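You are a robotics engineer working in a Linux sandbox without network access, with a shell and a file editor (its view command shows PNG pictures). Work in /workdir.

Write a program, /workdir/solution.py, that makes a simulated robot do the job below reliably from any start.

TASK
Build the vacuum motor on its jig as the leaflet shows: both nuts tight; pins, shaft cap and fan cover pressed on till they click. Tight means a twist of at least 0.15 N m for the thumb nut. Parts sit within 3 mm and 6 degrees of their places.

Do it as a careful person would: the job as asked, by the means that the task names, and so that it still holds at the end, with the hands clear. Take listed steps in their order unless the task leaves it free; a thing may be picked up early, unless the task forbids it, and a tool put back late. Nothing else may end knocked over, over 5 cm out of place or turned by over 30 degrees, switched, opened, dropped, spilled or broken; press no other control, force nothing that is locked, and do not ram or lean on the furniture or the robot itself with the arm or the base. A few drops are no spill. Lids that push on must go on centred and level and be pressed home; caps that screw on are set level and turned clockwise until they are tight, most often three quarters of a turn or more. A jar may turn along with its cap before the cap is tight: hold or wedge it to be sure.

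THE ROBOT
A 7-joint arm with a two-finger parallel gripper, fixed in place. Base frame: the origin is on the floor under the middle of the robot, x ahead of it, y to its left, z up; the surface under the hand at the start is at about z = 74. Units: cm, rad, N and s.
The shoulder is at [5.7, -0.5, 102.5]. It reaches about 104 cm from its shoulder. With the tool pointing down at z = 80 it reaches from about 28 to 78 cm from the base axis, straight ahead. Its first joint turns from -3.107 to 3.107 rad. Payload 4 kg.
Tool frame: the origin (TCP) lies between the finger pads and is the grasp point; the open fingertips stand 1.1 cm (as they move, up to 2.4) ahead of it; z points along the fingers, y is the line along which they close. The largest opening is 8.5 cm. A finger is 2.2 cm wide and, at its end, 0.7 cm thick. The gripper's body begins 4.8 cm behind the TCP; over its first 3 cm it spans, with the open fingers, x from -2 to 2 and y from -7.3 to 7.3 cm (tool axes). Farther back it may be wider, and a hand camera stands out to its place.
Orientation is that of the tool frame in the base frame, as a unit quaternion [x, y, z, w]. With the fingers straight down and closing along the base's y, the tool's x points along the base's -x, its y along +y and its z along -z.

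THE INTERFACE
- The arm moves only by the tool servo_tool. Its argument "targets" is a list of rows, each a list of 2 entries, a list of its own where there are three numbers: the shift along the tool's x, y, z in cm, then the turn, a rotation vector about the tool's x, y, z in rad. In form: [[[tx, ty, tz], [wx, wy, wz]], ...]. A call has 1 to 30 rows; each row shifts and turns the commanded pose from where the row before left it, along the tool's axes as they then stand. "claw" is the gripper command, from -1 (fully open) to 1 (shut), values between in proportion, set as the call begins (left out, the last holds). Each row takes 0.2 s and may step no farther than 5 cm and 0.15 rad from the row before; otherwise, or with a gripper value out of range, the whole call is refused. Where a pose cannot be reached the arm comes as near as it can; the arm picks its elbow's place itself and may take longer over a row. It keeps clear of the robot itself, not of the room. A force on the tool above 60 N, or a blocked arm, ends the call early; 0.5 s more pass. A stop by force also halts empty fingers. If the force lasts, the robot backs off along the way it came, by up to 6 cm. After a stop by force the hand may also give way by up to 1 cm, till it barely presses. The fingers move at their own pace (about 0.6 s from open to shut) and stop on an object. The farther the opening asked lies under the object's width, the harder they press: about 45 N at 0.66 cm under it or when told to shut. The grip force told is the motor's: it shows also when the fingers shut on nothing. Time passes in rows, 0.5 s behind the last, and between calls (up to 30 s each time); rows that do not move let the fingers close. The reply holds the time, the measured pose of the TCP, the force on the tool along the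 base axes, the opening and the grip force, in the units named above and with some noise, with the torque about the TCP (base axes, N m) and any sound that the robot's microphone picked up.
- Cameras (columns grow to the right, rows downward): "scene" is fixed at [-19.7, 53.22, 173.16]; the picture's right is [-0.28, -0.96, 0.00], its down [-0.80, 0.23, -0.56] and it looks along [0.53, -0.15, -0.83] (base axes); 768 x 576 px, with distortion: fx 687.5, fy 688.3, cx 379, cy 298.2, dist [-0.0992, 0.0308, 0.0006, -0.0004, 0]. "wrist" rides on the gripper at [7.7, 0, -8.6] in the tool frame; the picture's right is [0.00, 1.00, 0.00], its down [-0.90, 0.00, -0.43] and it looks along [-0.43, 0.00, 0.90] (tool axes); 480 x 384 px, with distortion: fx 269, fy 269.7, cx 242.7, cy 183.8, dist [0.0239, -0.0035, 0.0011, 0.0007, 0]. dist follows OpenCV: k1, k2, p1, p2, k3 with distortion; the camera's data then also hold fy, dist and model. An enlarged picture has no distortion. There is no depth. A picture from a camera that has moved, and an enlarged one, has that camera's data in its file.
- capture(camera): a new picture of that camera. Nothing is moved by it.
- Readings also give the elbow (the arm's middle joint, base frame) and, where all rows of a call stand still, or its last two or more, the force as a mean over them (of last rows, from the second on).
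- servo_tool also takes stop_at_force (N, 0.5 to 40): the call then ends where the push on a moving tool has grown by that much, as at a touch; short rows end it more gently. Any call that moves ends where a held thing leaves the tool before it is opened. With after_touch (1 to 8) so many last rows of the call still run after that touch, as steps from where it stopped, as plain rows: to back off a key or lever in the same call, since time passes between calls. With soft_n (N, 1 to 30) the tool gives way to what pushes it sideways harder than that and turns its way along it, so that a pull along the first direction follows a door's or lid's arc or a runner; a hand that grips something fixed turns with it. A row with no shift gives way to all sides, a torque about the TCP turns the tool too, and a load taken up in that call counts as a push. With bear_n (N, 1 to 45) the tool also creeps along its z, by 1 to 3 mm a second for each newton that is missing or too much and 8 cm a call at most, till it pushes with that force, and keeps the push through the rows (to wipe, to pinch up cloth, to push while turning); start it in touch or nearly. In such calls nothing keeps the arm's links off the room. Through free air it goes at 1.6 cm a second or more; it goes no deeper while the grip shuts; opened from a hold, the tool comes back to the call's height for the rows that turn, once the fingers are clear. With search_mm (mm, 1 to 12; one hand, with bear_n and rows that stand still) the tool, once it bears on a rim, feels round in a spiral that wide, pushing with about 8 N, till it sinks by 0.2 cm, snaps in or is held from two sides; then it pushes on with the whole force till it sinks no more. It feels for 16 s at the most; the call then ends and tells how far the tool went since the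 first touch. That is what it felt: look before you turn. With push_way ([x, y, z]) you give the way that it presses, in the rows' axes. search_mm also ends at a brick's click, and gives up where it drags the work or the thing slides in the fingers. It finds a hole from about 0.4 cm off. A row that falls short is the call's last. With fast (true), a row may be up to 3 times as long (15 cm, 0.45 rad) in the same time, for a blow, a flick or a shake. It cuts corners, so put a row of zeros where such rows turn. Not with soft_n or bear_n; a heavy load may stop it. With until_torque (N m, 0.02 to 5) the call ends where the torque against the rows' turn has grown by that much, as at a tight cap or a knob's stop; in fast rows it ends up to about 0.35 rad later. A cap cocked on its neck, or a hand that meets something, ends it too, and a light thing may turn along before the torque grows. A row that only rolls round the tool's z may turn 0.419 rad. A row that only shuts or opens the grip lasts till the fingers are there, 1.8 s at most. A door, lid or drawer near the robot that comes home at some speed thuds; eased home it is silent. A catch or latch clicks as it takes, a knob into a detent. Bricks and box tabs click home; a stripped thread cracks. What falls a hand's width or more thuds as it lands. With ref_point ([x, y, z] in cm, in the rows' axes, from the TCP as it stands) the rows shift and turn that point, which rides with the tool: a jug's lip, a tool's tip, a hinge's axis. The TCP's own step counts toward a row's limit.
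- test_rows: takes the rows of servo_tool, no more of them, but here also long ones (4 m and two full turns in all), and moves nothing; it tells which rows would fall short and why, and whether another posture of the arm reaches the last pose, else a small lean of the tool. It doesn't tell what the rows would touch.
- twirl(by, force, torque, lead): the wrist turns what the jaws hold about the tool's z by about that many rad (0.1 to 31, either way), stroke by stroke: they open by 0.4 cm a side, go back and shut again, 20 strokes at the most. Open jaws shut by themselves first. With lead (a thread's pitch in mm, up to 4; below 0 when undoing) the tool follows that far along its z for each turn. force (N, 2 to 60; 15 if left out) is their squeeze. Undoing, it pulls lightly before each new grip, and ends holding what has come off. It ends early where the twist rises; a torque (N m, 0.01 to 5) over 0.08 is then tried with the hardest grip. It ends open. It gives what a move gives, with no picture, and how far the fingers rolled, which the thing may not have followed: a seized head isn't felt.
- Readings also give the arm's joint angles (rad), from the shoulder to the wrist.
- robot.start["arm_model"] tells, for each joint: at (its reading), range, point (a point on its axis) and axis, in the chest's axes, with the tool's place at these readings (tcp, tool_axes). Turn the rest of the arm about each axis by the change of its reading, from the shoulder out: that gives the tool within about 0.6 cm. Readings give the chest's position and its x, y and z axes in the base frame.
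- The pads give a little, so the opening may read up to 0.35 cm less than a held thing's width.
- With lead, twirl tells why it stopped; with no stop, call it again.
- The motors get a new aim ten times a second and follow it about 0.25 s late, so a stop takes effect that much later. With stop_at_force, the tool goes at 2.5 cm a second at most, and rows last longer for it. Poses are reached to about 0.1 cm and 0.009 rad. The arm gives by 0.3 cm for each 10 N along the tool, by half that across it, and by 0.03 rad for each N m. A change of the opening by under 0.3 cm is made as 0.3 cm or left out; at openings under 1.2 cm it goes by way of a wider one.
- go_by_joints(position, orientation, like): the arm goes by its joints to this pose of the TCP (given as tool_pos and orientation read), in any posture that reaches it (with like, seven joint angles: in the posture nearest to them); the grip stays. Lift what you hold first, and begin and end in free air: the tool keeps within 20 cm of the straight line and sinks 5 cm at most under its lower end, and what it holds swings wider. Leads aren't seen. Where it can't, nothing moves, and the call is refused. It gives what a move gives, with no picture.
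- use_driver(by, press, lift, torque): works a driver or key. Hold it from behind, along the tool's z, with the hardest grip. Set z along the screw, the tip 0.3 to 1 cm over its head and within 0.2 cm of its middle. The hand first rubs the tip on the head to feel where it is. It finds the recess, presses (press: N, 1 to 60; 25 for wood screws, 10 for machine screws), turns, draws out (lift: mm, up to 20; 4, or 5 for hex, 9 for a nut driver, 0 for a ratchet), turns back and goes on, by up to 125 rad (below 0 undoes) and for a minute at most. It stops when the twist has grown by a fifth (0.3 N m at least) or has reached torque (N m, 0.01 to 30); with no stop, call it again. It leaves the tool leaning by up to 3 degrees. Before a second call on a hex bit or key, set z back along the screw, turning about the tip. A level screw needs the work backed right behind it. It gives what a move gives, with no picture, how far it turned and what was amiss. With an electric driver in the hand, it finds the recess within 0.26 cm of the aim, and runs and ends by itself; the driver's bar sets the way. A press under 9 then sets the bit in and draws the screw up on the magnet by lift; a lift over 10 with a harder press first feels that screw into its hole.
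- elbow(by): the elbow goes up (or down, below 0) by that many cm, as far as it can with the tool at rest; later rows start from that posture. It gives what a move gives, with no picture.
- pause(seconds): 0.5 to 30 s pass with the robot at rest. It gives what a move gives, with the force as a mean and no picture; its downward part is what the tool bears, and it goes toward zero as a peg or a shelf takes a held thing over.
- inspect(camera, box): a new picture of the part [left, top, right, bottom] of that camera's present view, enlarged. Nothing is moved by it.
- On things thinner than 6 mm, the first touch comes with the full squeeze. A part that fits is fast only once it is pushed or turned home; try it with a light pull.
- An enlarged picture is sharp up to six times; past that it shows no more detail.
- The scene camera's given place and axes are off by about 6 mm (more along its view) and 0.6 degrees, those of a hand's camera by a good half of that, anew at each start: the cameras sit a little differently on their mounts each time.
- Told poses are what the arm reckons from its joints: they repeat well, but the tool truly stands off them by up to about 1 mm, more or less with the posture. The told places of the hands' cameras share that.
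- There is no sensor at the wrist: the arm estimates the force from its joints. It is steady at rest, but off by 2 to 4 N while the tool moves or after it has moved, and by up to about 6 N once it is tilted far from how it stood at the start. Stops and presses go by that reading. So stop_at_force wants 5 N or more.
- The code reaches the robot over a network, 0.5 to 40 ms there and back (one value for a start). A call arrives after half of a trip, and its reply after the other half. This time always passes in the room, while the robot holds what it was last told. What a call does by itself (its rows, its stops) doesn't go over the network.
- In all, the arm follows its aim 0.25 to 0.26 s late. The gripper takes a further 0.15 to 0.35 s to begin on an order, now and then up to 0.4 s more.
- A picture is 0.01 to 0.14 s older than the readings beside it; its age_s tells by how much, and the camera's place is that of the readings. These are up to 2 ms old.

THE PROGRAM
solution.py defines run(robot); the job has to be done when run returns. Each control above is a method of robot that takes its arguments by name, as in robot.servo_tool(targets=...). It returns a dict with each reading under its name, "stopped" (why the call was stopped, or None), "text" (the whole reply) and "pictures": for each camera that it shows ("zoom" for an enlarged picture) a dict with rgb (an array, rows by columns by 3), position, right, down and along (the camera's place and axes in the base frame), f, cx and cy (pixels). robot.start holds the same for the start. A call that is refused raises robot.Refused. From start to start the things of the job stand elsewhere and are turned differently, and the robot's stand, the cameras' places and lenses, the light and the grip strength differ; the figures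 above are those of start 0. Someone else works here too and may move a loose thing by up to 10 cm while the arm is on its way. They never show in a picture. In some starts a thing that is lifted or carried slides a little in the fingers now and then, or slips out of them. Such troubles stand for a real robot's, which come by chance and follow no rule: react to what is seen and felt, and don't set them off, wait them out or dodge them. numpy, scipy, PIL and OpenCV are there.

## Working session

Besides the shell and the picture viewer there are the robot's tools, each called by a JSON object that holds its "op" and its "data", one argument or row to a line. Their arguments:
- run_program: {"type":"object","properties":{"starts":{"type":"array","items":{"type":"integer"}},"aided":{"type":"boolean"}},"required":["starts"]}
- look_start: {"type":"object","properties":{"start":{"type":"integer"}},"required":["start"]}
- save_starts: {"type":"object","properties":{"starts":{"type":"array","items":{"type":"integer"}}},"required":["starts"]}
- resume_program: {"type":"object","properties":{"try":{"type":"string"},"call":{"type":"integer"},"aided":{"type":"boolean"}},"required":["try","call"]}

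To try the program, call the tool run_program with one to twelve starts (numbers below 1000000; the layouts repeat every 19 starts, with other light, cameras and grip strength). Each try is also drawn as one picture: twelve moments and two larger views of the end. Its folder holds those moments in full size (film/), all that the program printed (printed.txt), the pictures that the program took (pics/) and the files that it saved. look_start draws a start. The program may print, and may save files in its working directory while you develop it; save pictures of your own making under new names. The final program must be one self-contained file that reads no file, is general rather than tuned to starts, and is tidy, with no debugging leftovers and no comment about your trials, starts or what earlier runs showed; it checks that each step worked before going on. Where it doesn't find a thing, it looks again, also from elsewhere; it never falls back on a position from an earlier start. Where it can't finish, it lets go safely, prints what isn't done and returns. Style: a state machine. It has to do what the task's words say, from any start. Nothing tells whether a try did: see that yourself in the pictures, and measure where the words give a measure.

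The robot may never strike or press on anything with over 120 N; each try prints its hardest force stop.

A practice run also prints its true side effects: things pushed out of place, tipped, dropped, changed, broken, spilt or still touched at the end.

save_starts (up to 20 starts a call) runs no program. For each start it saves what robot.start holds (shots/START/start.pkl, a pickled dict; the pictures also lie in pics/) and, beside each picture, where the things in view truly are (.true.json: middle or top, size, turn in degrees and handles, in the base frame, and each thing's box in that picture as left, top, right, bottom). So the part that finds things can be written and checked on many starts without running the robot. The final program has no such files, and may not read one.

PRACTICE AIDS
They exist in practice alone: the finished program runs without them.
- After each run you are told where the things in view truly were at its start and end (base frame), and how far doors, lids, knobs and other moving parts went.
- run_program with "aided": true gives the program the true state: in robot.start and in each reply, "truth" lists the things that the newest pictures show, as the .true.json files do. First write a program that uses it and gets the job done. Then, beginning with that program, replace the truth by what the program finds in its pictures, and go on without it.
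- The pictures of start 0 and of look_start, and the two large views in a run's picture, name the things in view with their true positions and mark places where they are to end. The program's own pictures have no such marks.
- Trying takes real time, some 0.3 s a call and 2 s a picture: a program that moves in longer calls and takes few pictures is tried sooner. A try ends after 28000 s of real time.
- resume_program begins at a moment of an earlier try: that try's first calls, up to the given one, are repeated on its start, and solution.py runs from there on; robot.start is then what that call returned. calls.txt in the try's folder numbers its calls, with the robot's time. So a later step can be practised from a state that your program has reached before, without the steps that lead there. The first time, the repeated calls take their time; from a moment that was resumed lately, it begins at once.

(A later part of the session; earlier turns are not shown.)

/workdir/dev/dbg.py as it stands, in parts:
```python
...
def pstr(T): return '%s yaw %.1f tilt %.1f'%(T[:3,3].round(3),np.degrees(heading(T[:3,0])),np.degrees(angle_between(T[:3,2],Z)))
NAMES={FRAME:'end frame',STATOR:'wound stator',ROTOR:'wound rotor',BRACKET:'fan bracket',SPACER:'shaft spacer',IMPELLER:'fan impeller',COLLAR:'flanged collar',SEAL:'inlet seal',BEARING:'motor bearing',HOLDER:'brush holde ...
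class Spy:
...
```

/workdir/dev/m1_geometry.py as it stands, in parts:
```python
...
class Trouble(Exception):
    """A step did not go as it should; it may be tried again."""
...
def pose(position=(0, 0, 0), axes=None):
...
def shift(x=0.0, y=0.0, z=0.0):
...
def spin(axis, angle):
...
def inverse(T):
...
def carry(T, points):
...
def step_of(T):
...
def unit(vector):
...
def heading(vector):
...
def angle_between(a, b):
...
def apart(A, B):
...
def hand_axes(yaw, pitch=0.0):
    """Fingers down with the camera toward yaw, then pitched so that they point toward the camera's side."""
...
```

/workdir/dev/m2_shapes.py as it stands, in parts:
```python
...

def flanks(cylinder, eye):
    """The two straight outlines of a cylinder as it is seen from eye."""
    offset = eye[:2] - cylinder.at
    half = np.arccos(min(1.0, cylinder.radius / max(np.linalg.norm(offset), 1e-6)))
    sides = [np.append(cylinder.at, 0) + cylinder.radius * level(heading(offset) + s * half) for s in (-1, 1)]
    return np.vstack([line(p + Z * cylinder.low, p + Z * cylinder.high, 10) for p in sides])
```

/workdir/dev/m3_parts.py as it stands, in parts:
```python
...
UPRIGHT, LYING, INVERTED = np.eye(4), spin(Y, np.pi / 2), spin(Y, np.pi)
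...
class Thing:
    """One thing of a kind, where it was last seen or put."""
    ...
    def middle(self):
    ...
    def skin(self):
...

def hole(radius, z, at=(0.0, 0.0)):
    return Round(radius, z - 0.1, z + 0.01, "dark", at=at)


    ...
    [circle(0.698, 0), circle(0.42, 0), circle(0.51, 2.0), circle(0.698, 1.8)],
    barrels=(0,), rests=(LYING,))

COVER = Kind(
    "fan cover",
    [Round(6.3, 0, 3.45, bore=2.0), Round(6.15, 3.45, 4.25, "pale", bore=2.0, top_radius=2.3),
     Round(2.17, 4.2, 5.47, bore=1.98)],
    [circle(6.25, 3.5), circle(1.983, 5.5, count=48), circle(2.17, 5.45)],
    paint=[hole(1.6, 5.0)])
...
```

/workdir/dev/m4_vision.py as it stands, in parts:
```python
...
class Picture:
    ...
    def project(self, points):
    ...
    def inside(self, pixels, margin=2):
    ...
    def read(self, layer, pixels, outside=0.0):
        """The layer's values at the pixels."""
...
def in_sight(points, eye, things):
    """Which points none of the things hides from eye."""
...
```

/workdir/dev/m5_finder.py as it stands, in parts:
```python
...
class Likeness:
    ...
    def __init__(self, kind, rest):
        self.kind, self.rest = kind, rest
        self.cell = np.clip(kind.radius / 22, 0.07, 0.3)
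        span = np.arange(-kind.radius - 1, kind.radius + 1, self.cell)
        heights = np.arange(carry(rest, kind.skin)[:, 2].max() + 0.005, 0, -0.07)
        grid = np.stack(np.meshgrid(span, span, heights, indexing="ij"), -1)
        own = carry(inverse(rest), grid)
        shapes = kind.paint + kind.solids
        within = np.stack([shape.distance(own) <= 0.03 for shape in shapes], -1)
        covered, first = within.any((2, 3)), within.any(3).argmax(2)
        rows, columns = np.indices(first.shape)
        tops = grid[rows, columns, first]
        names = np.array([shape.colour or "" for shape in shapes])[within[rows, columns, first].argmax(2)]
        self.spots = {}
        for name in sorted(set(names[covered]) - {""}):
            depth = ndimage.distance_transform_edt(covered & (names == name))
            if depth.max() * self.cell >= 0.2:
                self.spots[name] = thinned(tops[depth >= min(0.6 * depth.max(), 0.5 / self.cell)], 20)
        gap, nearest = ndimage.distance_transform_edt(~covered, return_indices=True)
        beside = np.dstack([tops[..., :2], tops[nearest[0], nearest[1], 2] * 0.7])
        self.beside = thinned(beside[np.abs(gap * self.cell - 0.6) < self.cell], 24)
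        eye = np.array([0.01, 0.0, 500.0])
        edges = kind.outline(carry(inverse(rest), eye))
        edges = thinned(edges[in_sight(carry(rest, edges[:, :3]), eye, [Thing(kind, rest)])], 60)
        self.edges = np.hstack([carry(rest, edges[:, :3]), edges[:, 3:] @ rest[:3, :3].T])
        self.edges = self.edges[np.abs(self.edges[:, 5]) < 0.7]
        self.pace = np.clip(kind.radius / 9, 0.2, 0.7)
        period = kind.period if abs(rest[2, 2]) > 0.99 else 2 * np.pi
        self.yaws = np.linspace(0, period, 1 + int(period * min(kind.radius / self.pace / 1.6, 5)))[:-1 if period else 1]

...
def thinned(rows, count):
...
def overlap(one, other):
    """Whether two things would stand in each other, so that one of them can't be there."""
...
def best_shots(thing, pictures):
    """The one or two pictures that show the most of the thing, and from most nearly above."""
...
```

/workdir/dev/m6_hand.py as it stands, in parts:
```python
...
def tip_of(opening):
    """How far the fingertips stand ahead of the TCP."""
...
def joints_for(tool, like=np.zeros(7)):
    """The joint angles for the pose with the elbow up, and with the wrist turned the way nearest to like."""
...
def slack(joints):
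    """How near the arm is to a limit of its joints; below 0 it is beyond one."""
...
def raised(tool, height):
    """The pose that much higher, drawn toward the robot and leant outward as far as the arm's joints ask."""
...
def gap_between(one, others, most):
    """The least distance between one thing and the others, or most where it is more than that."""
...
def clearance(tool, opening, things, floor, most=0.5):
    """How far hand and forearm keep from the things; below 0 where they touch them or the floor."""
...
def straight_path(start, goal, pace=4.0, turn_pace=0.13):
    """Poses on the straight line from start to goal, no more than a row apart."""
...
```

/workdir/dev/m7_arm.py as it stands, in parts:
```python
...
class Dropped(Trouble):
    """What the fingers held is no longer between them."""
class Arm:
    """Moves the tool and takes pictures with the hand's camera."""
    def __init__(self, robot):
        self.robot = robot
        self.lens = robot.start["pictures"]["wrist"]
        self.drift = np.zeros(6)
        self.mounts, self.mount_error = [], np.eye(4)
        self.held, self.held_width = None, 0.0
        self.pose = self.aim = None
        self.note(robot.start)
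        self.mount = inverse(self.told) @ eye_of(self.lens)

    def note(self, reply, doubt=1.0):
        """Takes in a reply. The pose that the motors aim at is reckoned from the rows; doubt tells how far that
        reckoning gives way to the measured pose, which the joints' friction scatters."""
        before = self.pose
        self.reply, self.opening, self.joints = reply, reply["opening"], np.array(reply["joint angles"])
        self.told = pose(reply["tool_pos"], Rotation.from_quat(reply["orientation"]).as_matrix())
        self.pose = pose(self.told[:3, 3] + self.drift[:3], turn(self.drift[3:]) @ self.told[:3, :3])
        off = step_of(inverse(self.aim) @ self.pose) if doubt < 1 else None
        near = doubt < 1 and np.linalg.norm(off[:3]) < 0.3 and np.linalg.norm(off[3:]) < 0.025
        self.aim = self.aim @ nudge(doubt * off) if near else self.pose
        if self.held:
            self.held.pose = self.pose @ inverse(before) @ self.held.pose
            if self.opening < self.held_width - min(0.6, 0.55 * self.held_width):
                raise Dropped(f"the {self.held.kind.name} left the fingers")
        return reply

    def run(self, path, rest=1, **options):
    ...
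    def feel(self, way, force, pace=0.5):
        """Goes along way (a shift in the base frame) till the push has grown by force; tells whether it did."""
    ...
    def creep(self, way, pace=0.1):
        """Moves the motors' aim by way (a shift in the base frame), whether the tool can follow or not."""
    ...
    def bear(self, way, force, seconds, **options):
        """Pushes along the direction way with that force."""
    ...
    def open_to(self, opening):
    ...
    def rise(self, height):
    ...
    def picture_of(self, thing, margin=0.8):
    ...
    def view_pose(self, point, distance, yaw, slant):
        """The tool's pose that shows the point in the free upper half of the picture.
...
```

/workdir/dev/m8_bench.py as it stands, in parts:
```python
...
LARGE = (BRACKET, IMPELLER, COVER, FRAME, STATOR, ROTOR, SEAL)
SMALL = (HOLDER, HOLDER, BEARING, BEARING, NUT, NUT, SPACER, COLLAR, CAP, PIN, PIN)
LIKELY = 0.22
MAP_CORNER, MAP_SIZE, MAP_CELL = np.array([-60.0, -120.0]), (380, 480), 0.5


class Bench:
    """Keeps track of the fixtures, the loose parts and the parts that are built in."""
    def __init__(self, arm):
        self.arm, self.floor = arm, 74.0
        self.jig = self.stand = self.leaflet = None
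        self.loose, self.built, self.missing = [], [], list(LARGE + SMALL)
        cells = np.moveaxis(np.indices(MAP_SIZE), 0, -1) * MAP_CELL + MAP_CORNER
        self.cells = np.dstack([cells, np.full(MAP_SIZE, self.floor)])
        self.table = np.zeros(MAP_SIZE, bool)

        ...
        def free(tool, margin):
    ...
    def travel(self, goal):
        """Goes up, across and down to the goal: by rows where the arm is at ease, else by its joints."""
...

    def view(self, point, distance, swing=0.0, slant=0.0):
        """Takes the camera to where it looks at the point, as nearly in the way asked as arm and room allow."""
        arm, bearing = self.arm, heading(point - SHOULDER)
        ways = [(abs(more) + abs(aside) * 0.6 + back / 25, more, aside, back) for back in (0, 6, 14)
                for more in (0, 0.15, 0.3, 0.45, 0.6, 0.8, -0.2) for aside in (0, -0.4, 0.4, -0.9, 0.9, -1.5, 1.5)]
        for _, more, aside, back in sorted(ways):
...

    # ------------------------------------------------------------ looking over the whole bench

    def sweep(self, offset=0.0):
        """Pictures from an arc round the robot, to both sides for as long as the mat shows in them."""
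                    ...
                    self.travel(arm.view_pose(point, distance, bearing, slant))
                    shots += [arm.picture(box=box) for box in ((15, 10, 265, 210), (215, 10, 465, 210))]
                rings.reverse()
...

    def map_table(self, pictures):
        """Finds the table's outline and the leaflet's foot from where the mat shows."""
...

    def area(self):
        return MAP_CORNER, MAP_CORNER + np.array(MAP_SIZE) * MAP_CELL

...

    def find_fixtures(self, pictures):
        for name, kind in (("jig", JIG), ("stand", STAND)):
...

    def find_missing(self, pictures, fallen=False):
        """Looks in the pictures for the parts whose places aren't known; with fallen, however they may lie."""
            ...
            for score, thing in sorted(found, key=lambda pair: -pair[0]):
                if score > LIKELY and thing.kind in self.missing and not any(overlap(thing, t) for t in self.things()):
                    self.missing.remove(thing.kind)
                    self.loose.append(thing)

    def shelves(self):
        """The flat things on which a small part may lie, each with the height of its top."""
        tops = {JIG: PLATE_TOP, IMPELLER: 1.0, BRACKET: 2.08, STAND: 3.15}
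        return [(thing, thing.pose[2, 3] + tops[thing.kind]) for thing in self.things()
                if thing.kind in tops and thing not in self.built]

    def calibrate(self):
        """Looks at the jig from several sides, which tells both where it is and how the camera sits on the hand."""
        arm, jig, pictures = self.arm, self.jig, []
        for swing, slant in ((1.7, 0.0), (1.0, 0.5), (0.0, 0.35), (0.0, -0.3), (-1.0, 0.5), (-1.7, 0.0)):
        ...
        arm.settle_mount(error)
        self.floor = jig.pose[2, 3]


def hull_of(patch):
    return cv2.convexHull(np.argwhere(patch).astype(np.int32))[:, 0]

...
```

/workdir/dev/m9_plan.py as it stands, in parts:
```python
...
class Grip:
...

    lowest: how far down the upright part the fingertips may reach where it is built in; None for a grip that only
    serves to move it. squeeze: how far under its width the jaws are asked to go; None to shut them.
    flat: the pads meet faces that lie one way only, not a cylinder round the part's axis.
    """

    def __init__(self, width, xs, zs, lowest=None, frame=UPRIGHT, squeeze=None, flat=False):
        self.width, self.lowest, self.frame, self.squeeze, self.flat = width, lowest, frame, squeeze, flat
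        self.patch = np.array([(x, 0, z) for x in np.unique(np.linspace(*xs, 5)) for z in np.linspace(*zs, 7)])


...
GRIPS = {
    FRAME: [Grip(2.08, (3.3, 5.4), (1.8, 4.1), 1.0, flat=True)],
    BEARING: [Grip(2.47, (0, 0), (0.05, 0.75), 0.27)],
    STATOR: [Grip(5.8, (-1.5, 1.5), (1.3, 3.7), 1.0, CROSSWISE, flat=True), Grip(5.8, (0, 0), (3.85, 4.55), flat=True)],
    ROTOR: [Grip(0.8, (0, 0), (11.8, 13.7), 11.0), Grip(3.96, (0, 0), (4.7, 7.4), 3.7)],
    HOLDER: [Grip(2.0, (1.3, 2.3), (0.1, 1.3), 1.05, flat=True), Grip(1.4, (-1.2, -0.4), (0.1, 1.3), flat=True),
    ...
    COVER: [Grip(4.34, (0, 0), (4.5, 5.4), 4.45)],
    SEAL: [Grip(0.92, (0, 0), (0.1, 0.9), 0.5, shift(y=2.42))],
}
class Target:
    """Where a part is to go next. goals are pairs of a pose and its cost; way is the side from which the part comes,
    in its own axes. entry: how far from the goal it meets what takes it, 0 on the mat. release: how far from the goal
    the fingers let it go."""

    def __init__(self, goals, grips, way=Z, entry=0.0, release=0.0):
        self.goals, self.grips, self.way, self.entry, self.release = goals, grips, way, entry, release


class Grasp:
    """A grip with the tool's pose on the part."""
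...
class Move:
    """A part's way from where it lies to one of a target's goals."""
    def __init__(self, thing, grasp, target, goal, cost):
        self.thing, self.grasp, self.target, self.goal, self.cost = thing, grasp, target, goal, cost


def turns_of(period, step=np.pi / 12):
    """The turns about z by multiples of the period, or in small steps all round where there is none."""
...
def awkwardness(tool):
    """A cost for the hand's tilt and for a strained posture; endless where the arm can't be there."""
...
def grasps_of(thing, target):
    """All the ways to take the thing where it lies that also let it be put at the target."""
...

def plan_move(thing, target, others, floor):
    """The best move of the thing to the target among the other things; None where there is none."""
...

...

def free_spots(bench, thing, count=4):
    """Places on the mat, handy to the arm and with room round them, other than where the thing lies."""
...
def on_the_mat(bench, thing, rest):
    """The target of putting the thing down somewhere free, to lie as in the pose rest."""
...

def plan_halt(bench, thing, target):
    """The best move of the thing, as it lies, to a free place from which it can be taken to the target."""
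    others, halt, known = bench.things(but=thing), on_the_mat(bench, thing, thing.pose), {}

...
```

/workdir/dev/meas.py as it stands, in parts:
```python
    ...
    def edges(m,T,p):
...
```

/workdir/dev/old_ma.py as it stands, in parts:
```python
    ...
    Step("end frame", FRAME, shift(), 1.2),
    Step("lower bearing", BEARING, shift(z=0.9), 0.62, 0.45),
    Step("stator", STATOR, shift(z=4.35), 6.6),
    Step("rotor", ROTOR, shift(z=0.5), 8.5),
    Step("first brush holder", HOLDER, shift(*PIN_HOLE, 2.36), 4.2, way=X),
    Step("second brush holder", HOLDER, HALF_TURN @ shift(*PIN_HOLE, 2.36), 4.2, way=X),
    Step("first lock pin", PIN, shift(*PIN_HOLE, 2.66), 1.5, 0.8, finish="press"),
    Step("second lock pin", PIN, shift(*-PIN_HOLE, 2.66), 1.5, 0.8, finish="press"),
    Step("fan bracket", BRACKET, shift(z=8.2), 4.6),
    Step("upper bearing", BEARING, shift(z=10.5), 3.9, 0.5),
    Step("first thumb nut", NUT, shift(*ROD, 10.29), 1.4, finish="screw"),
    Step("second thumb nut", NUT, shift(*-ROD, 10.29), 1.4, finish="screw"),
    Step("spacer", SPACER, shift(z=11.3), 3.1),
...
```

```bash
cd /workdir/dev; python - <<'EOF'
import re
def sub(f,a,b,n=1):
    s=open(f).read(); assert a in s,(f,a); open(f,'w').write(s.replace(a,b,n))
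sub('m2_shapes.py','''def flanks(''','''def placed(T, edges):
    return np.hstack([carry(T, edges[:, :3]), edges[:, 3:] @ T[:3, :3].T])


def flanks(''')
sub('m5_finder.py','''        self.edges = np.hstack([carry(rest, edges[:, :3]), edges[:, 3:] @ rest[:3, :3].T])
''','''        self.edges = placed(rest, edges)
''')
sub('m3_parts.py','''def hole(radius''','''class Assembly:
    """Things that move as one, taken as a kind whose own frame is the base frame."""

    def __init__(self, things):
        self.solids = list(things)
        self.skin = np.vstack([thing.skin for thing in things])
        self.middle = (self.skin.min(0) + self.skin.max(0)) / 2
        self.radius = np.linalg.norm(self.skin - self.middle, axis=1).max()

    def outline(self, eye):
        return np.vstack([placed(thing.pose, thing.kind.outline(carry(inverse(thing.pose), eye)))
                          for thing in self.solids])


def hole(radius''')
sub('m3_parts.py','''    barrels=(0,), rests=(LYING,))

COVER''','''    barrels=(0,), rests=(LYING, UPRIGHT))

COVER''')
sub('m7_arm.py','''        self.held, self.held_width = None, 0.0
''','''        self.held, self.held_width, self.clicks = None, 0.0, 0
''')
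sub('m7_arm.py','''        if self.held:
            self.held.pose = self.pose @ inverse(before) @ self.held.pose
            if self.opening < self.held_width - min(0.6, 0.55 * self.held_width):
                raise Dropped(f"the {self.held.kind.name} left the fingers")
''','''        if self.held:
            self.held.pose = self.pose @ inverse(before) @ self.held.pose
            if self.opening < self.held_width - min(0.6, 0.55 * self.held_width):
                name, self.held = self.held.kind.name, None
                raise Dropped(f"the {name} left the fingers")
''')
sub('m7_arm.py','''        before = self.pose
''','''        before = self.pose
        self.clicks += reply is not self.reply and reply.get("heard") in ("snap", "click")
''')
sub('m7_arm.py',"self.pose = self.aim = None","self.pose = self.aim = self.reply = None")
EOF
grep -rh "heard" ../runs/*/log.txt | grep -o "'heard': .*" | sort | uniq -c; grep -rh "TEXT" ../runs/02[234]*/log.txt | grep -i roll | tail -3 | cut -c1-700; grep -h twirl ../runs/024_start0/log.txt | cut -c1-330
```

```text
      1 'heard': 'snap', 'stops so far': '1, the hardest at 60 N', 'stopped in row 4': 'the force on the tool passed its limit at 60 N (the readings are from after the stop); the commanded pose is now the measured one'}
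      1 'heard': 'snap', 'stops so far': '1, the hardest at 60 N'}
      2 'heard': 'snap'}
   TEXT wrist_force: [-1.0, 0.8, 0.2] / mean force: [-0.85, 0.76, 0.13] / wrist_torque: [-0.14, -0.33, 0.05] / grip_force: 0.0 / stops so far: 1, the hardest at 60 N / fingers rolled: 15.882 / strokes: 6
   TEXT wrist_force: [-0.6, 0.0, -1.2] / mean force: [-0.64, 0.11, -1.19] / wrist_torque: [-0.06, -0.31, 0.13] / grip_force: 0.2 / stops so far: 1, the hardest at 60 N / fingers rolled: 15.708 / strokes: 6
   TEXT wrist_force: [-0.7, 1.2, 0.2] / mean force: [-0.97, 1.49, 0.22] / wrist_torque: [-0.21, -0.28, -0.01] / grip_force: 0.1 / stops so far: 1, the hardest at 60 N / fingers rolled: 6.51 / strokes: 5 / stopped: the twist at the wrist rose to the torque asked for
#566 twirl 0 {'by': 31.0, 'lead': 0.8, 'torque': 0.25} t 1377.8 [48.82, 37.47, 89.32] F [-0.6, 0.0, -1.2] o 3.24 q   {'fingers rolled': 15.708, 'strokes': 6}
#567 twirl 0 {'by': 31.0, 'lead': 0.8, 'torque': 0.25} t 1426.0 [48.87, 37.47, 89.21] F [-0.7, 1.2, 0.2] o 3.24 q [0.7, 0.7, 0.0, 1.3, 0.0, 1.1, -0.8] the twist at the wrist rose to the torque asked for {'fingers rolled': 6.51, 'strokes': 5}
```

```bash
cd /workdir/dev; python - <<'EOF'
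def sub(f,a,b,n=1):
    s=open(f).read(); assert a in s,(f,a); open(f,'w').write(s.replace(a,b,n))
s=open('m8_bench.py').read()
# views
a=s.index('    def view(self'); b=s.index('    # ------------------------------------------------------------ looking over')
s=s[:a]+'''    def can_look_from(self, tool):
        joints, things = joints_for(tool), self.things(but=self.arm.held)
        return slack(joints) > 0 and joints[5] > 0.2 and clearance(tool, self.arm.opening, things, self.floor + 2, 2) >= 2

    def view(self, point, distance, swing=0.0, slant=0.0):
        """Takes the camera to where it looks at the point, as nearly in the way asked as arm and room allow."""
        bearing = heading(point - SHOULDER)
        ways = [(abs(more) + abs(aside) * 0.6 + back / 25, more, aside, back) for back in (0, 6, 14)
                for more in (0, 0.15, 0.3, 0.45, 0.6, 0.8, -0.2) for aside in (0, -0.4, 0.4, -0.9, 0.9, -1.5, 1.5)]
        for _, more, aside, back in sorted(ways):
            tool = self.arm.view_pose(point, distance + back, bearing + np.clip(swing + aside, -2.2, 2.2), slant + more)
            if self.can_look_from(tool):
                return self.travel(tool)
        raise Trouble("the camera can't get there")

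    def outlooks(self, thing):
        """The close views that can be had of the thing: a cost, the way from it to the camera and the tool's pose."""
        arm, bearing, found = self.arm, heading(thing.middle - SHOULDER), []
        points, distance = carry(thing.pose, thinned(thing.kind.edges, 40)[:, :3]), 19 + 1.1 * thing.kind.radius
        for swing in (0.0, -0.7, 0.7, -1.4, 1.4, -2.1, 2.1):
            for slant in (-0.3, 0.0, 0.25, 0.5, 0.75, 1.0):
                for back in (0, 7, 15):
                    tool = arm.view_pose(thing.middle, distance + back, bearing + swing, slant)
                    if self.can_look_from(tool):
                        eye = (tool @ arm.mount)[:3, 3]
                        cost = 0.12 * abs(swing) + back / 20 + 0.5 * max(0.6 - joints_for(tool)[5], 0)
                        found.append((cost, in_sight(points, eye, self.things(but=thing) + [thing]).mean(), eye, tool))
                        break
        if not found:
            raise Trouble(f"the camera can't get to the {thing.kind.name}")
        most = max(shown for _, shown, _, _ in found) + 0.01
        return [(cost + 2 * (1 - shown / most), unit(eye - thing.middle), tool) for cost, shown, eye, tool in found]

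    def look_round(self, point, swing, slant):
        """Pictures of what lies round the point."""
        self.view(point, 38, swing, slant)
        return [self.arm.picture(box=box) for box in HALVES]

'''+s[b:]
s=s.replace("for box in ((15, 10, 265, 210), (215, 10, 465, 210))]","for box in HALVES]")
s=s.replace("LIKELY = 0.22\n","LIKELY = 0.22\nHALVES = ((15, 10, 265, 210), (215, 10, 465, 210))\n")
a=s.index('    def area(self'); b=s.index('    def find_fixtures')
s=s[:a]+s[b:]
s=s.replace('''        self.loose, self.built, self.missing = [], [], list(LARGE + SMALL)
''','''        self.loose, self.built, self.missing = [], [], list(LARGE + SMALL)
        self.ghosts, self.shunned = [], []
''')
s=s.replace('''                if score > LIKELY and thing.kind in self.missing and not any(overlap(thing, t) for t in self.things()):
                    self.missing.remove(thing.kind)
                    self.loose.append(thing)
''','''                taken = self.things() + [ghost for ghost in self.ghosts if ghost.kind is thing.kind]
                if score > LIKELY and thing.kind in self.missing and not any(overlap(thing, other) for other in taken):
                    self.missing.remove(thing.kind)
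                    self.loose.append(thing)

    def lose(self, thing):
        """Takes note that the part isn't where it was thought to be."""
        self.loose.remove(thing)
        self.missing.append(thing.kind)

    def review(self, pictures):
        """Brings what is known of the loose parts in line with new pictures."""
        for thing in list(self.loose):
            shots = [shot for shot in best_shots(thing, pictures) if shot.inside(shot.project(thing.skin)).all()
                     and in_sight(thing.skin, shot.eye[:3, 3], self.things(but=thing) + [shot.hand]).mean() > 0.7]
            if shots and fit(thing, shots, (0.2, 0.2, 0.03, 0, 0, 0.05), self.things())[1] < LIKELY:
                self.lose(thing)
        self.find_missing(pictures, fallen=True)
''')
s=s.replace('''        tops = {JIG: PLATE_TOP, IMPELLER: 1.0, BRACKET: 2.08, STAND: 3.15}
        return [(thing, thing.pose[2, 3] + tops[thing.kind]) for thing in self.things()
                if thing.kind in tops and thing not in self.built]''','''        tops = {JIG: PLATE_TOP, STAND: 3.15, FRAME: 0.6, BRACKET: 2.08, IMPELLER: 1.0}
        return [(thing, thing.pose[2, 3] + tops[thing.kind]) for thing in self.things() if thing.kind in tops]''')
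s=s.replace('''                if all(free(tool, margin) for tool in across[1:]) \\
                        and all(free(tool, 0.01) for end in (up, over) for tool in straight_path(end, arm.aim if end is up else goal, 2.0)[:-1]):
''','''                ends = straight_path(up, arm.aim, 2.0)[:-1] + straight_path(over, goal, 2.0)[:-1]
                if all(free(tool, margin) for tool in across[1:]) and all(free(tool, 0.01) for tool in ends):
''')
open('m8_bench.py','w').write(s)

s=open('m9_plan.py').read()
s=s.replace('''    serves to move it. squeeze: how far under its width the jaws are asked to go; None to shut them.
    flat: the pads meet faces that lie one way only, not a cylinder round the part's axis.
''','''    serves to move it. flat: the pads meet faces that lie one way only, not a cylinder round the part's axis.
    play: how far the part may hang askew between the pads.
''')
s=s.replace("frame=UPRIGHT, squeeze=None, flat=False):","frame=UPRIGHT, flat=False, play=0.01):")
s=s.replace("self.frame, self.squeeze, self.flat = width, lowest, frame, squeeze, flat","self.frame, self.flat, self.play = width, lowest, frame, flat, play")
s=s.replace("shift(y=2.42))]","shift(y=2.42), play=0.08)]")
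s=s.replace('''        self.thing, self.grasp, self.target, self.goal, self.cost = thing, grasp, target, goal, cost
''','''        self.thing, self.grasp, self.target, self.goal, self.cost = thing, grasp, target, goal, cost
        self.start = thing.pose
''')
a=s.index('def plan_move('); b=s.index('def free_spots')
s=s[:a]+'''class Planner:
    """Weighs the ways to move one thing among the others."""

    def __init__(self, bench, thing, others):
        self.bench, self.thing, self.others, self.known = bench, thing, others, {}

    def strain(self, tool):
        """A cost for the arm's posture, and for a pose at which something has gone wrong before."""
        key = tuple(np.round(tool[:3].ravel(), 1) + 0.0)
        if key not in self.known:
            self.known[key] = awkwardness(tool) + sum(0.4 + 1.5 * (np.abs(old - tool)[:3, :3].max() < 0.45)
                                                      for old in self.bench.shunned if apart(old, tool) < 3)
        return self.known[key]

    def crowding(self, tool, grip, opening, steps, things):
        """A cost for coming near things at that pose and on the way to it."""
        key = (grip, opening, len(things), *np.round(tool[:3].ravel(), 1) + 0.0)
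        if key not in self.known:
            gap = clearance(tool, grip.width, self.others, self.bench.floor, 0.4)
            for step in steps:
                if gap > 0.06:
                    gap = min(gap, clearance(pose(step) @ tool, opening, things, self.bench.floor, 0.4))
            self.known[key] = 3 * (0.4 - gap) if gap > 0.06 else np.inf
        return self.known[key]

    def taking(self, grasp):
        return self.crowding(self.thing.pose @ grasp.tool, grasp.grip, grasp.opening, [0 * Z, 1.5 * Z, 4 * Z],
                             self.others + [self.thing])

    def putting(self, grasp, target, goal):
        back = goal[:3, :3] @ target.way * (target.entry - target.release + 1.0)
        return self.crowding(goal @ pose(target.way * target.release) @ grasp.tool, grasp.grip, grasp.let_go,
                             [0 * Z, back / 2, back, 4 * Z], self.others)

    def best(self, target, held=None):
        """The best move to the target, or None; held is the grasp where the fingers have the thing already."""
        choices, short = [], pose(target.way * target.release)
        for grasp in [held] if held else grasps_of(self.thing, target):
            first = 0.0 if held else grasp.cost + self.strain(self.thing.pose @ grasp.tool)
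            if np.isfinite(first):
                choices += [(first + cost + self.strain(goal @ short @ grasp.tool), grasp, goal)
                            for goal, cost in target.goals]
        best, least = None, np.inf
        for cost, grasp, goal in sorted(choices, key=lambda choice: choice[0]):
            if cost >= least:
                break
            cost += 0.0 if held else self.taking(grasp)
            if cost < least:
                cost += self.putting(grasp, target, goal)
            if cost < least:
                best, least = Move(self.thing, grasp, target, goal, cost), cost
        return best

    def hardship(self):
        """The cost of the easiest way to pick the thing up."""
        thing, least = self.thing, np.inf
        grasps = grasps_of(thing, Target([], GRIPS[thing.kind], thing.pose[2, :3]))
        costs = [(grasp.cost + self.strain(thing.pose @ grasp.tool), grasp) for grasp in grasps]
        for cost, grasp in sorted(costs, key=lambda pair: pair[0]):
            if cost < least:
                least = min(least, cost + self.taking(grasp))
        return least

    def halt(self, target):
        """The best move of the thing, as it lies, to a free place from which it can go on to the target, or None;
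        and the cost of going on from there."""
        thing, known = self.thing, {}

        def onward(goal):
            axis = goal[:3, 2] if thing.kind.period == 0 else goal[:3, :2].ravel()
            key = (*np.round(carry(goal, thing.kind.middle)), *np.round(axis, 1) + 0.0)
            if key not in known:
                move = Planner(self.bench, Thing(thing.kind, goal), self.others).best(target)
                known[key] = move.cost if move else np.inf
            return known[key]

        halt = on_the_mat(self.bench, thing, thing.pose)
        halt.goals = [(goal, cost + 2 * min(onward(goal), 8.0)) for goal, cost in halt.goals]
        move = self.best(halt)
        return move, onward(move.goal) if move else np.inf


'''+s[b:s.index('\n\ndef plan_halt')]
open('m9_plan.py','w').write(s)
EOF
cat > ma_build.py <<'EOF'
from m9_plan import *


# ---------------------------------------------------------------- the skills

SEEN = 0.35
ON_TABLE = np.array([0.4, 0.4, 0.04, 0.0, 0.0, 0.16])
ON_JIG = np.array([0.07, 0.07, 0.04, 0.0, 0.0, 0.01])
IN_PLACE = np.array([0.15, 0.15, 0.3, 0.04, 0.04, 0.03])
ASKEW = np.array([1.0, 1.0, 0.8, 0.15, 0.15, 0.15])
IN_HAND = np.array([0.1, 0.04, 0.1, 0.0, 0.04, 0.02])
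SLID = np.array([0.5, 0.05, 0.5, 0.03, 0.25, 0.12])
PRESS_FACES = {BEARING: (0.8, 1.3), PIN: (2.59, 0.0), CAP: (2.0, 0.0), COVER: (4.3, 4.9), SEAL: (0.95, 4.8)}
HARDEST_PRESS = 50.0
NUT_LEAD, NUT_TORQUE = 0.8, 0.25


class Worker:
    """Looks at, takes, puts in and fastens one part."""

    def __init__(self, arm, bench):
        self.arm, self.bench = arm, bench

    def locate(self, thing):
        """Looks at a loose part from close by, and if need be from another side; tells whether it is there."""
        outlooks = sorted(self.bench.outlooks(thing), key=lambda look: look[0] + 1.5 * angle_between(look[1], Z))
        aside = [look for look in outlooks if angle_between(look[1], outlooks[0][1]) > 0.35]
        for _, _, tool in outlooks[:1] + aside[:1]:
            self.bench.travel(tool)
            place, borne = fit(thing, [self.arm.picture_of(thing, 1.5)], ON_TABLE, self.bench.things())
            if borne > SEEN:
                thing.pose = place
                return True
        return False

    def take(self, thing, grasp):
        arm, bench, name = self.arm, self.bench, thing.kind.name
        arm.open_to(grasp.opening)
        bench.travel(raised(thing.pose @ grasp.tool, 4.0))
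        place, borne = fit(thing, [arm.picture_of(thing)], ON_TABLE * 0.4, bench.things())
        if borne < SEEN:
            raise Trouble(f"the {name} doesn't show under the fingers")
        thing.pose, goal = place, place @ grasp.tool
        if arm.move(shift(z=1.5) @ goal, within=0.5, stop_at_force=15) or arm.move(goal, 0.15, 0.5, stop_at_force=12):
            raise Trouble(f"the fingers met something on their way to the {name}")
        arm.open_to(0.0)
        if abs(arm.opening - grasp.grip.width + 0.1) > 0.4:
            arm.open_to(grasp.opening)
            raise Trouble(f"the fingers did not get the {name}")
        aside = (inverse(arm.pose) @ thing.pose @ grasp.tool)[1, 3]
        thing.pose = pose(-aside * arm.pose[:3, 1]) @ thing.pose
        arm.held, arm.held_width = thing, grasp.grip.width

    def lift(self):
        """Lifts the held part clear of what it lay on or stood in."""
        thing, others = self.arm.held, self.bench.things(but=self.arm.held)
        clear = (z for z in (3, 5, 8, 11, 14) if gap_between(Thing(thing.kind, shift(z=z) @ thing.pose), others, 1) > 0.3)
        self.arm.rise(next(clear, 3))

    def look_in_hand(self, grip):
        """Measures how the part sits in the fingers; tells whether it has slid."""
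        arm, thing = self.arm, self.arm.held
        pictures, about = [arm.picture_of(thing, 1.2)], arm.pose @ shift(z=tip_of(arm.held_width) - 0.6)
        play = np.array([0, 0, 0, grip.play, 0, 0])
        place, borne = fit(thing, pictures, IN_HAND + play, about=about)
        other, other_borne = fit(thing, pictures, SLID + play, about=about)
        if other_borne > borne + 0.06:
            place, borne = fit(Thing(thing.kind, other), pictures, IN_HAND + play, about=about)
        if borne < SEEN:
            raise Trouble(f"the {thing.kind.name} doesn't show as it was taken")
        change = step_of(inverse(about) @ place @ inverse(thing.pose) @ about)
        thing.pose = place
        return np.linalg.norm(change[:3]) > 0.3 or np.linalg.norm(change[3:]) > 0.1

    def sight(self, things, pictures):
        """The small motion that brings things which stand together in line with the pictures."""
        others = [other for other in self.bench.things() if other not in things]
        motion, borne = fit(Thing(Assembly(things), np.eye(4)), pictures, ON_JIG, others)
        return motion if borne > SEEN else np.eye(4)

    def tool_for(self, target, goal, height):
        """The tool's pose that has the held part that far from its goal."""
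        return goal @ pose(target.way * height) @ inverse(self.arm.held.pose) @ self.arm.pose

    def insert(self, target, goal):
        """Takes the held part in, feeling round for the way if it catches; tells whether it got there."""
        arm, way = self.arm, goal[:3, :3] @ target.way
        end, enough = target.release or -0.4, target.release + 0.3

        def height():
            return (arm.held.pose[:3, 3] - goal[:3, 3]) @ way

        for above, pace in ((1.1, 0.6), (0.4, 0.4)):
            if height() > target.entry + above:
                arm.move(self.tool_for(target, goal, target.entry + above), pace=pace, stop_at_force=15)
        arm.run(straight_path(arm.aim, self.tool_for(target, goal, end), 0.3), stop_at_force=10)
        if not target.entry:
            return height() < 0.45
        shallow = target.entry - target.release < 0.5
        for search in ({},) if shallow else ({}, {"search_mm": 3}, {"search_mm": 5}):
            for _ in range(3):
                before = height()
                if before < enough:
                    return True
                arm.bear(-way, 12, 0.4 if search else 1.0, **search)
                if height() > before - 0.15:
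                    break
                if height() > enough:
                    arm.feel(way * (end - height()), 10, 0.3)
        return height() < (target.entry + 0.15 if shallow else enough)

    def let_go(self, grasp):
        self.arm.open_to(grasp.let_go)
        self.arm.move(raised(self.arm.aim, 4.0), within=1.0, pace=1.5)

    def screw(self):
        """Runs the held nut down its rod; tells whether it is tight, so that a second try turns it no farther."""
        arm, self.arm.held = self.arm, None
        for _ in range(7):
            reply = arm.note(arm.robot.twirl(by=31.0, lead=NUT_LEAD, torque=NUT_TORQUE))
            if "torque" in (reply["stopped"] or "") and reply["fingers rolled"] < 0.5:
                return True
        return False

    def press(self, thing, goal, clicks):
        """Presses the part down with the fingertips, harder and harder, till it clicks or sits and sinks no more."""
        arm, bench, (face, opening) = self.arm, self.bench, PRESS_FACES[thing.kind]
        point, others, heard = carry(goal, Z * face), bench.things(but=thing), arm.clicks
        tools = [pose(point + Z * tip_of(opening), hand_axes(heading(point - SHOULDER) + yaw))
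                 for yaw in np.linspace(-2.4, 2.4, 49)]
        tool = max(tools, key=lambda tool: min(clearance(shift(z=z) @ tool, opening, others, bench.floor, 0.5)
                                               for z in (0.3, 2, 5)) - 0.3 * awkwardness(tool))
        over = max(thing.pose[2, 3] - goal[2, 3], 0) + 0.7
        arm.open_to(opening)
        bench.travel(shift(z=over + 4) @ tool)
        arm.move(shift(z=over + 0.7) @ tool, stop_at_force=10)
        arm.move(shift(z=over) @ tool, pace=0.4, stop_at_force=10)
        arm.feel(-Z * (over + 0.4), 8, 0.3)
        heights = [np.inf, np.inf]
        for _ in range(18):
            heights.append(arm.pose[2, 3] - tool[2, 3])
            seated = not clicks and heights[-1] < 0.22 and heights[-3] - heights[-1] < 0.06
            if seated or arm.clicks > heard or arm.reply["wrist_force"][2] > HARDEST_PRESS or arm.creep(-Z * 0.3)["stopped"]:
                break
        arm.creep(Z * 0.3 * len(heights), 0.5)
        arm.open_to(opening + 0.6)
        arm.rise(3.0)

    def examine(self, thing, goal, target, base):
        """Looks at a part that was put on base, from two sides. Gives the motion that brings base in line with the
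        pictures, and the part's pose in them; None for that where it doesn't show near its goal."""
        bench, pictures = self.bench, []
        outlooks = bench.outlooks(thing)
        pairs = [(a[0] + b[0] - 1.5 * min(angle_between(a[1], b[1]), 0.75), a[2], b[2]) for a in outlooks for b in outlooks]
        for tool in sorted(min(pairs, key=lambda pair: pair[0])[1:], key=lambda tool: apart(tool, self.arm.pose)):
            bench.travel(tool)
            pictures.append(self.arm.picture_of(thing, max(4.5 - thing.kind.radius, 1.0)))
        motion, others = self.sight(base, pictures), bench.things(but=thing)
        guesses = [Thing(thing.kind, motion @ goal @ pose(target.way * height))
                   for height in np.linspace(0, target.entry, 2 + int(target.entry))]
        fits = [fit(guess, pictures, IN_PLACE, others) for guess in guesses]
        if max(borne for _, borne in fits) < 0.5:
            fits += [fit(Thing(thing.kind, fit(guess, pictures, ASKEW, others)[0]), pictures, IN_PLACE, others)
                     for guess in guesses]
        place, borne = max(fits, key=lambda pair: pair[1])
        return motion, place if borne > SEEN else None
EOF
cat > mb_job.py <<'EOF'
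from ma_build import *


# ---------------------------------------------------------------- the leaflet's steps

class Step:
    """One part to build in. place is its pose on the end frame; way, entry and release are those of its Target.

    finish: what makes it fast: "press", "click" (pressed till it clicks) or "screw".
    """

    def __init__(self, name, kind, place, entry, release=0.0, way=Z, finish=None):
        self.name, self.kind, self.place, self.entry, self.release = name, kind, place, entry, release
        self.way, self.finish = way, finish


HALF_TURN = spin(Z, np.pi)
STEPS = [
    Step("end frame", FRAME, shift(), 1.2),
    Step("lower bearing", BEARING, shift(z=0.9), 0.62, 0.45, finish="press"),
    Step("stator", STATOR, shift(z=4.35), 6.6),
    Step("rotor", ROTOR, shift(z=0.5), 8.5),
    Step("first brush holder", HOLDER, shift(*PIN_HOLE, 2.36), 4.2, way=X),
    Step("second brush holder", HOLDER, HALF_TURN @ shift(*PIN_HOLE, 2.36), 4.2, way=X),
    Step("first lock pin", PIN, shift(*PIN_HOLE, 2.66), 1.5, 0.8, finish="click"),
    Step("second lock pin", PIN, shift(*-PIN_HOLE, 2.66), 1.5, 0.8, finish="click"),
    Step("fan bracket", BRACKET, shift(z=8.2), 4.6),
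    Step("upper bearing", BEARING, shift(z=10.5), 3.9, 0.5, finish="press"),
    Step("first thumb nut", NUT, shift(*ROD, 10.29), 1.4, 0.2, finish="screw"),
    Step("second thumb nut", NUT, shift(*-ROD, 10.29), 1.4, 0.2, finish="screw"),
    Step("spacer", SPACER, shift(z=11.3), 3.1),
    Step("impeller", IMPELLER, shift(z=12.3), 2.1),
    Step("collar", COLLAR, shift(z=12.5), 1.9, 1.55),
    Step("shaft cap", CAP, shift(z=13.42), 1.0, 0.45, finish="click"),
    Step("fan cover", COVER, shift(z=10.0), 4.6, 0.3, finish="click"),
    Step("inlet seal", SEAL, shift(z=14.38), 1.1, 0.75, finish="press"),
]
MOST_SETBACKS, MOST_MOVES = 7, 14


class Job:
    """The state machine. Each state is a method that does its part and returns the next state; where something
    goes wrong, it raises Trouble, which leads to the state recover."""

    def __init__(self, robot):
        self.robot, self.arm = robot, Arm(robot)
        self.bench = Bench(self.arm)
        self.worker = Worker(self.arm, self.bench)
        self.todo = list(STEPS)
        self.in_the_way = []
        self.part = self.move = self.lost = self.trouble = None
        self.setbacks = self.moves = self.presses = self.clicks = 0
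        self.surveyed = self.tight = False

    def run(self, state):
        while state:
            try:
                state = state()
            except (Trouble, self.robot.Refused) as trouble:
                print(f"{self.todo[0].name}: {trouble}")
                self.trouble, self.setbacks = trouble, self.setbacks + 1
                state = self.recover if self.setbacks < MOST_SETBACKS + 3 else None
        print("Not done: " + ", ".join(step.name for step in self.todo) if self.todo else "The motor is built.")

    # ------------------------------------------------------------ what the states go by

    @property
    def base(self):
        """The things on which the present move puts its part."""
        if self.move.target.step:
            return self.bench.built or [self.bench.jig]
        return [self.bench.stand]

    def place_of(self, step):
        frame = self.bench.built[0].pose if self.bench.built else self.bench.jig.pose @ shift(z=PLATE_TOP)
        return frame @ step.place

    def target_for(self, part):
        """Where the part goes next: into the work, or first to where it stands the right way up."""
        kind, up = part.kind, part.pose[2, 2]
        if up > 0.8 or (kind is PIN and up > -0.5):
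            step = next(step for step in self.todo if step.kind is kind)
            goals = [(self.place_of(step) @ own_turn, 0.0) for own_turn in turns_of(kind.period)]
            return Target(goals, GRIPS[kind][:1], step.way, step.entry, step.release, step)
        if kind is ROTOR:
            goals = [(self.bench.stand.pose @ shift(*SOCKET, 0.42) @ own_turn, 0.0) for own_turn in turns_of(0.0)]
            return Target(goals, GRIPS[kind][1:], entry=2.8)
        return on_the_mat(self.bench, part, UPRIGHT if up > -0.5 else LYING)

    def hinders(self, part):
        """Whether the part lies where the work will be, or would be hard to take once the work has grown."""
        bench, fixtures = self.bench, [thing for thing in self.bench.things() if thing not in self.bench.loose]
        work = [Thing(step.kind, self.place_of(step)) for step in STEPS]
        before = work[:max(k for k, step in enumerate(STEPS) if step.kind is part.kind)]
        return bool(before) and (gap_between(part, work, 1.5) < 1.5 or Planner(bench, part, fixtures + before).hardship()
                                 > Planner(bench, part, fixtures).hardship() + 0.6)

    def blocker(self, target):
        """The loose part that most likely keeps the present one from getting to the target."""
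        bench, part = self.bench, self.part
        spots = np.array([part.middle] + [goal[:3, 3] for goal, _ in target.goals[:1]])
        near = sorted((other for other in bench.loose if other not in self.in_the_way + [part]),
                      key=lambda other: other.distance(spots).min())[:4]
        for other in near:
            planner = Planner(bench, part, [thing for thing in bench.things(but=part) if thing is not other])
            if planner.best(target) or np.isfinite(planner.halt(target)[1]):
                return other
        if near and near[0].distance(spots).min() < 8 + part.kind.radius:
            return near[0]
        raise Trouble(f"there is no way to move the {part.kind.name}")

    def lose(self, part):
        self.lost = part
        self.bench.lose(part)
        return self.search

    # ------------------------------------------------------------ the states

    def survey(self):
        """Finds the fixtures and the parts, and measures the camera against the jig."""
        bench, pictures = self.bench, []
        for offset in (0.0, 0.24):
            pictures += bench.sweep(offset)
            if not bench.find_fixtures(pictures):
                continue
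            if self.arm.mounts is not None:
                bench.calibrate(pictures)
            bench.find_missing(pictures)
            if not bench.missing:
                break
        if not bench.find_fixtures(pictures):
            raise Trouble("the jig and its stand don't show")
        bench.map_table(pictures)
        self.in_the_way, self.surveyed = [part for part in bench.loose if self.hinders(part)], True
        return self.choose

    def choose(self):
        """Settles which part is handled next."""
        bench, self.move = self.bench, None
        if not self.todo:
            return None
        self.in_the_way = [part for part in self.in_the_way if part in bench.loose]
        place = self.place_of(self.todo[0])
        parts = self.in_the_way[-1:] or [part for part in bench.loose if part.kind is self.todo[0].kind]
        if not parts:
            return self.search
        self.part = self.part if self.part in parts else min(parts, key=lambda part: apart(part.pose, place))
        return self.locate

    def locate(self):
        if self.worker.locate(self.part):
            return self.plan
        self.bench.ghosts.append(self.part)
        return self.lose(self.part)

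    def search(self):
        """Looks for a part that has gone: round where it was last, from several sides, then all over the bench."""
        bench, lost, self.lost = self.bench, self.lost, None
        kind = lost.kind if lost else self.todo[0].kind
        point, count = lost and np.append(lost.middle[:2], bench.floor), bench.missing.count(kind)
        looks = [(bench.look_round, point, *way) for way in ((0.0, 0.0), (1.5, 0.2), (-1.5, 0.2))] if lost else []
        for look, *how in looks + [(bench.sweep, 0.16 * (self.setbacks % 3))]:
            known = list(bench.loose)
            bench.review(look(*how))
            if not bench.built:
                self.in_the_way += [part for part in bench.loose if part not in known and self.hinders(part)]
            if bench.missing.count(kind) < count:
                return self.choose
        bench.ghosts.clear()
        raise Trouble(f"the {kind.name} doesn't show anywhere")

    def plan(self):
        """Plans the part's next move: straight on, by way of a handier place, or after a neighbour has made room."""
        part, self.moves = self.part, self.moves + 1
        if self.moves > MOST_MOVES + 3 * len(self.bench.loose) * (not self.bench.built):
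            return self.give_up
        planner, target = Planner(self.bench, part, self.bench.things(but=part)), self.target_for(part)
        move = None if part in self.in_the_way else planner.best(target)
        if move is None or move.cost > 1.8:
            halt, onward = planner.halt(target)
            if part in self.in_the_way or onward + 1.2 < (move.cost if move else np.inf):
                move = halt
        if move is None:
            self.in_the_way.append(self.blocker(target))
            return self.choose
        self.move = move
        return self.grasp

    def grasp(self):
        move = self.move
        self.worker.take(self.part, move.grasp)
        height, aside, _ = offsets(self.part.pose, move.goal, move.target.way)
        if move.target.step and aside < 0.3 and -0.5 < height < move.target.entry - 0.3:
            return self.insert
        self.worker.lift()
        return self.carry

    def carry(self):
        """Takes the part over its goal, and looks there at both."""
        arm, bench, worker = self.arm, self.bench, self.worker
        for _ in range(3):
            move = self.move
            bench.travel(worker.tool_for(move.target, move.goal, move.target.entry + 2.0))
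            if not worker.look_in_hand(move.grasp.grip):
                break
            held = Grasp(move.grasp.grip, inverse(self.part.pose) @ arm.pose, 0.0)
            other = Planner(bench, self.part, bench.things(but=self.part)).best(move.target, held)
            if other is None:
                raise Trouble(f"the {self.part.kind.name} has slid too far in the fingers")
            move.grasp, move.goal = held, other.goal
        self.sighted = np.eye(4)
        if move.target.entry:
            self.sighted = worker.sight(self.base, [arm.picture(Assembly(self.base).skin)])
        return self.insert

    def insert(self):
        move, self.clicks = self.move, self.arm.clicks
        if not self.worker.insert(move.target, self.sighted @ move.goal):
            raise Trouble(f"the {self.part.kind.name} doesn't go in" if move.target.entry else "the place isn't free")
        return self.release

    def release(self):
        step = self.move.target.step
        if step and step.finish == "screw":
            self.tight = self.worker.screw()
            self.arm.rise(5.0)
        else:
            self.worker.let_go(self.move.grasp)
        if step:
            self.presses = 0
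            return self.check
        self.part.pose = self.move.goal
        if self.part in self.in_the_way:
            self.in_the_way.remove(self.part)
        return self.choose

    def check(self):
        """Looks at how the part sits, and goes on, presses it, or takes it up again."""
        part, move, step = self.part, self.move, self.todo[0]
        motion, place = self.worker.examine(part, move.goal, move.target, self.base)
        if place is None:
            self.setbacks += 1
            return self.lose(part)
        part.pose = inverse(motion) @ place
        height, aside, tilt = offsets(part.pose, move.goal, step.way)
        self.follow(motion)
        if aside > 0.25 or tilt > 0.09:
            raise Trouble(f"the {part.kind.name} sits askew")
        if step.finish in ("press", "click"):
            silent = step.finish == "click" and self.arm.clicks == self.clicks
            if self.presses < 3 and (not self.presses or silent or height > 0.2):
                return self.press
        if height > 0.28 or (step.finish == "screw" and not self.tight):
            raise Trouble(f"the {part.kind.name} isn't home")
        return self.accept

    def follow(self, motion):
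        """Takes over how far the work has shifted and turned within its play on the jig."""
        if self.bench.built:
            motion = shift(*motion[:2, 3]) @ spin(Z, heading(motion[:3, 0]))
            for thing in self.bench.built + [self.part]:
                thing.pose = motion @ thing.pose
            self.move.goal = motion @ self.move.goal

    def press(self):
        self.presses += 1
        self.worker.press(self.part, self.move.goal, self.todo[0].finish == "click")
        return self.check

    def accept(self):
        bench, part, step = self.bench, self.part, self.todo.pop(0)
        off = inverse(self.move.goal) @ part.pose
        part.pose = self.move.goal @ (UPRIGHT if bench.built else shift(*off[:2, 3]) @ spin(Z, heading(off[:3, 0])))
        bench.loose.remove(part)
        bench.built.append(part)
        bench.shunned.clear()
        self.setbacks = self.moves = 0
        print(f"{step.name}: done")
        return self.choose

    def recover(self):
        """Gets the hand clear after a setback, and settles where to go on from."""
        arm, move, part = self.arm, self.move, self.part
        if move and not isinstance(self.trouble, Dropped):
            self.bench.shunned.append(arm.pose)
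        if arm.held:
            height, aside, _ = offsets(part.pose, move.goal, move.target.way)
            if aside < 1.5 and height < move.target.entry + 1.0:
                arm.move(pose(move.goal[:3, :3] @ move.target.way * (move.target.entry + 1.5 - height)) @ arm.aim, 1.0, 1.0)
            again = move.target.entry and self.setbacks % 3 and self.setbacks < MOST_SETBACKS
            return self.carry if again else self.put_down
        arm.rise(4.0)
        if self.setbacks >= MOST_SETBACKS:
            return self.give_up
        if not self.surveyed:
            return self.survey
        if isinstance(self.trouble, Dropped):
            self.bench.ghosts.clear()
            near = move.target.step and offsets(part.pose, move.goal, Z)[1] < 6
            return self.check if near else self.lose(part)
        return self.choose

    def put_down(self):
        """Sets the held part down on a free place of the mat, to take it afresh."""
        bench, part = self.bench, self.part
        held = Grasp(self.move.grasp.grip, inverse(part.pose) @ self.arm.pose, 0.0)
        for rest in [self.move.start] + [yaw @ rest @ own for rest in part.kind.rests[:1] for yaw in [UPRIGHT]
                                         for own in turns_of(part.kind.period, np.pi / 4)]:
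            move = Planner(bench, part, bench.things(but=part)).best(on_the_mat(bench, part, rest), held)
            if move:
                self.move = move
                bench.travel(self.worker.tool_for(move.target, move.goal, 2.0))
                self.worker.insert(move.target, move.goal)
                break
        else:
            self.arm.feel(-Z * 40, 8)
        self.worker.let_go(held)
        return self.give_up if self.setbacks >= MOST_SETBACKS else self.choose

    def give_up(self):
        self.arm.rise(6.0)
        return None


def offsets(place, goal, way):
    """How far a pose is from the goal along the goal's way and across it, and by how much it is tilted."""
    off = inverse(goal) @ place
    height = off[:3, 3] @ way
    return height, np.linalg.norm(off[:3, 3] - height * way), angle_between(off[:3, 2], Z)


def run(robot):
    job = Job(robot)
    job.run(job.survey)
EOF
python - <<'EOF'
def sub(f,a,b,n=1):
    s=open(f).read(); assert a in s,(f,a); open(f,'w').write(s.replace(a,b,n))
sub('m9_plan.py','''    the fingers let it go."""

    def __init__(self, goals, grips, way=Z, entry=0.0, release=0.0):
        self.goals, self.grips, self.way, self.entry, self.release = goals, grips, way, entry, release
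''','''    the fingers let it go. step: the leaflet's step, if the part is built in there."""

    def __init__(self, goals, grips, way=Z, entry=0.0, release=0.0, step=None):
        self.goals, self.grips, self.way, self.entry, self.release, self.step = goals, grips, way, entry, release, step
''')
sub('m9_plan.py',"        self.start = thing.pose\n","        self.start, self.sighted = thing.pose, np.eye(4)\n")
s=open('mb_job.py').read()
s=s.replace('''        self.sighted = np.eye(4)
        if move.target.entry:
            self.sighted =''','''        if move.target.entry:
            move.sighted =''').replace("self.sighted @ move.goal","move.sighted @ move.goal")
s=s.replace('''[self.move.start] + [yaw @ rest @ own for rest in part.kind.rests[:1] for yaw in [UPRIGHT]
                                         for own in turns_of(part.kind.period, np.pi / 4)]:''','''[part.kind.rests[0] @ own_turn for own_turn in turns_of(part.kind.period, np.pi / 4)]:''')
open('mb_job.py','w').write(s)
sub('m8_bench.py','''    def calibrate(self):
        """Looks at the jig from several sides, which tells both where it is and how the camera sits on the hand."""
''','''    def calibrate(self, earlier):
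        """Looks at the jig from several sides, which tells both where it is and how the camera sits on the hand;
        puts the earlier pictures right."""
''')
sub('m8_bench.py','''        self.floor = jig.pose[2, 3]
''','''        self.floor = jig.pose[2, 3]
        for picture in earlier:
            picture.eye = picture.eye @ error
        self.stand.pose, _ = fit(self.stand, best_shots(self.stand, earlier), (0.5, 0.5, 0.05, 0, 0, 0.1), self.things())
''')
EOF
python -c "import mb_job"
```

```text
(no output)
```

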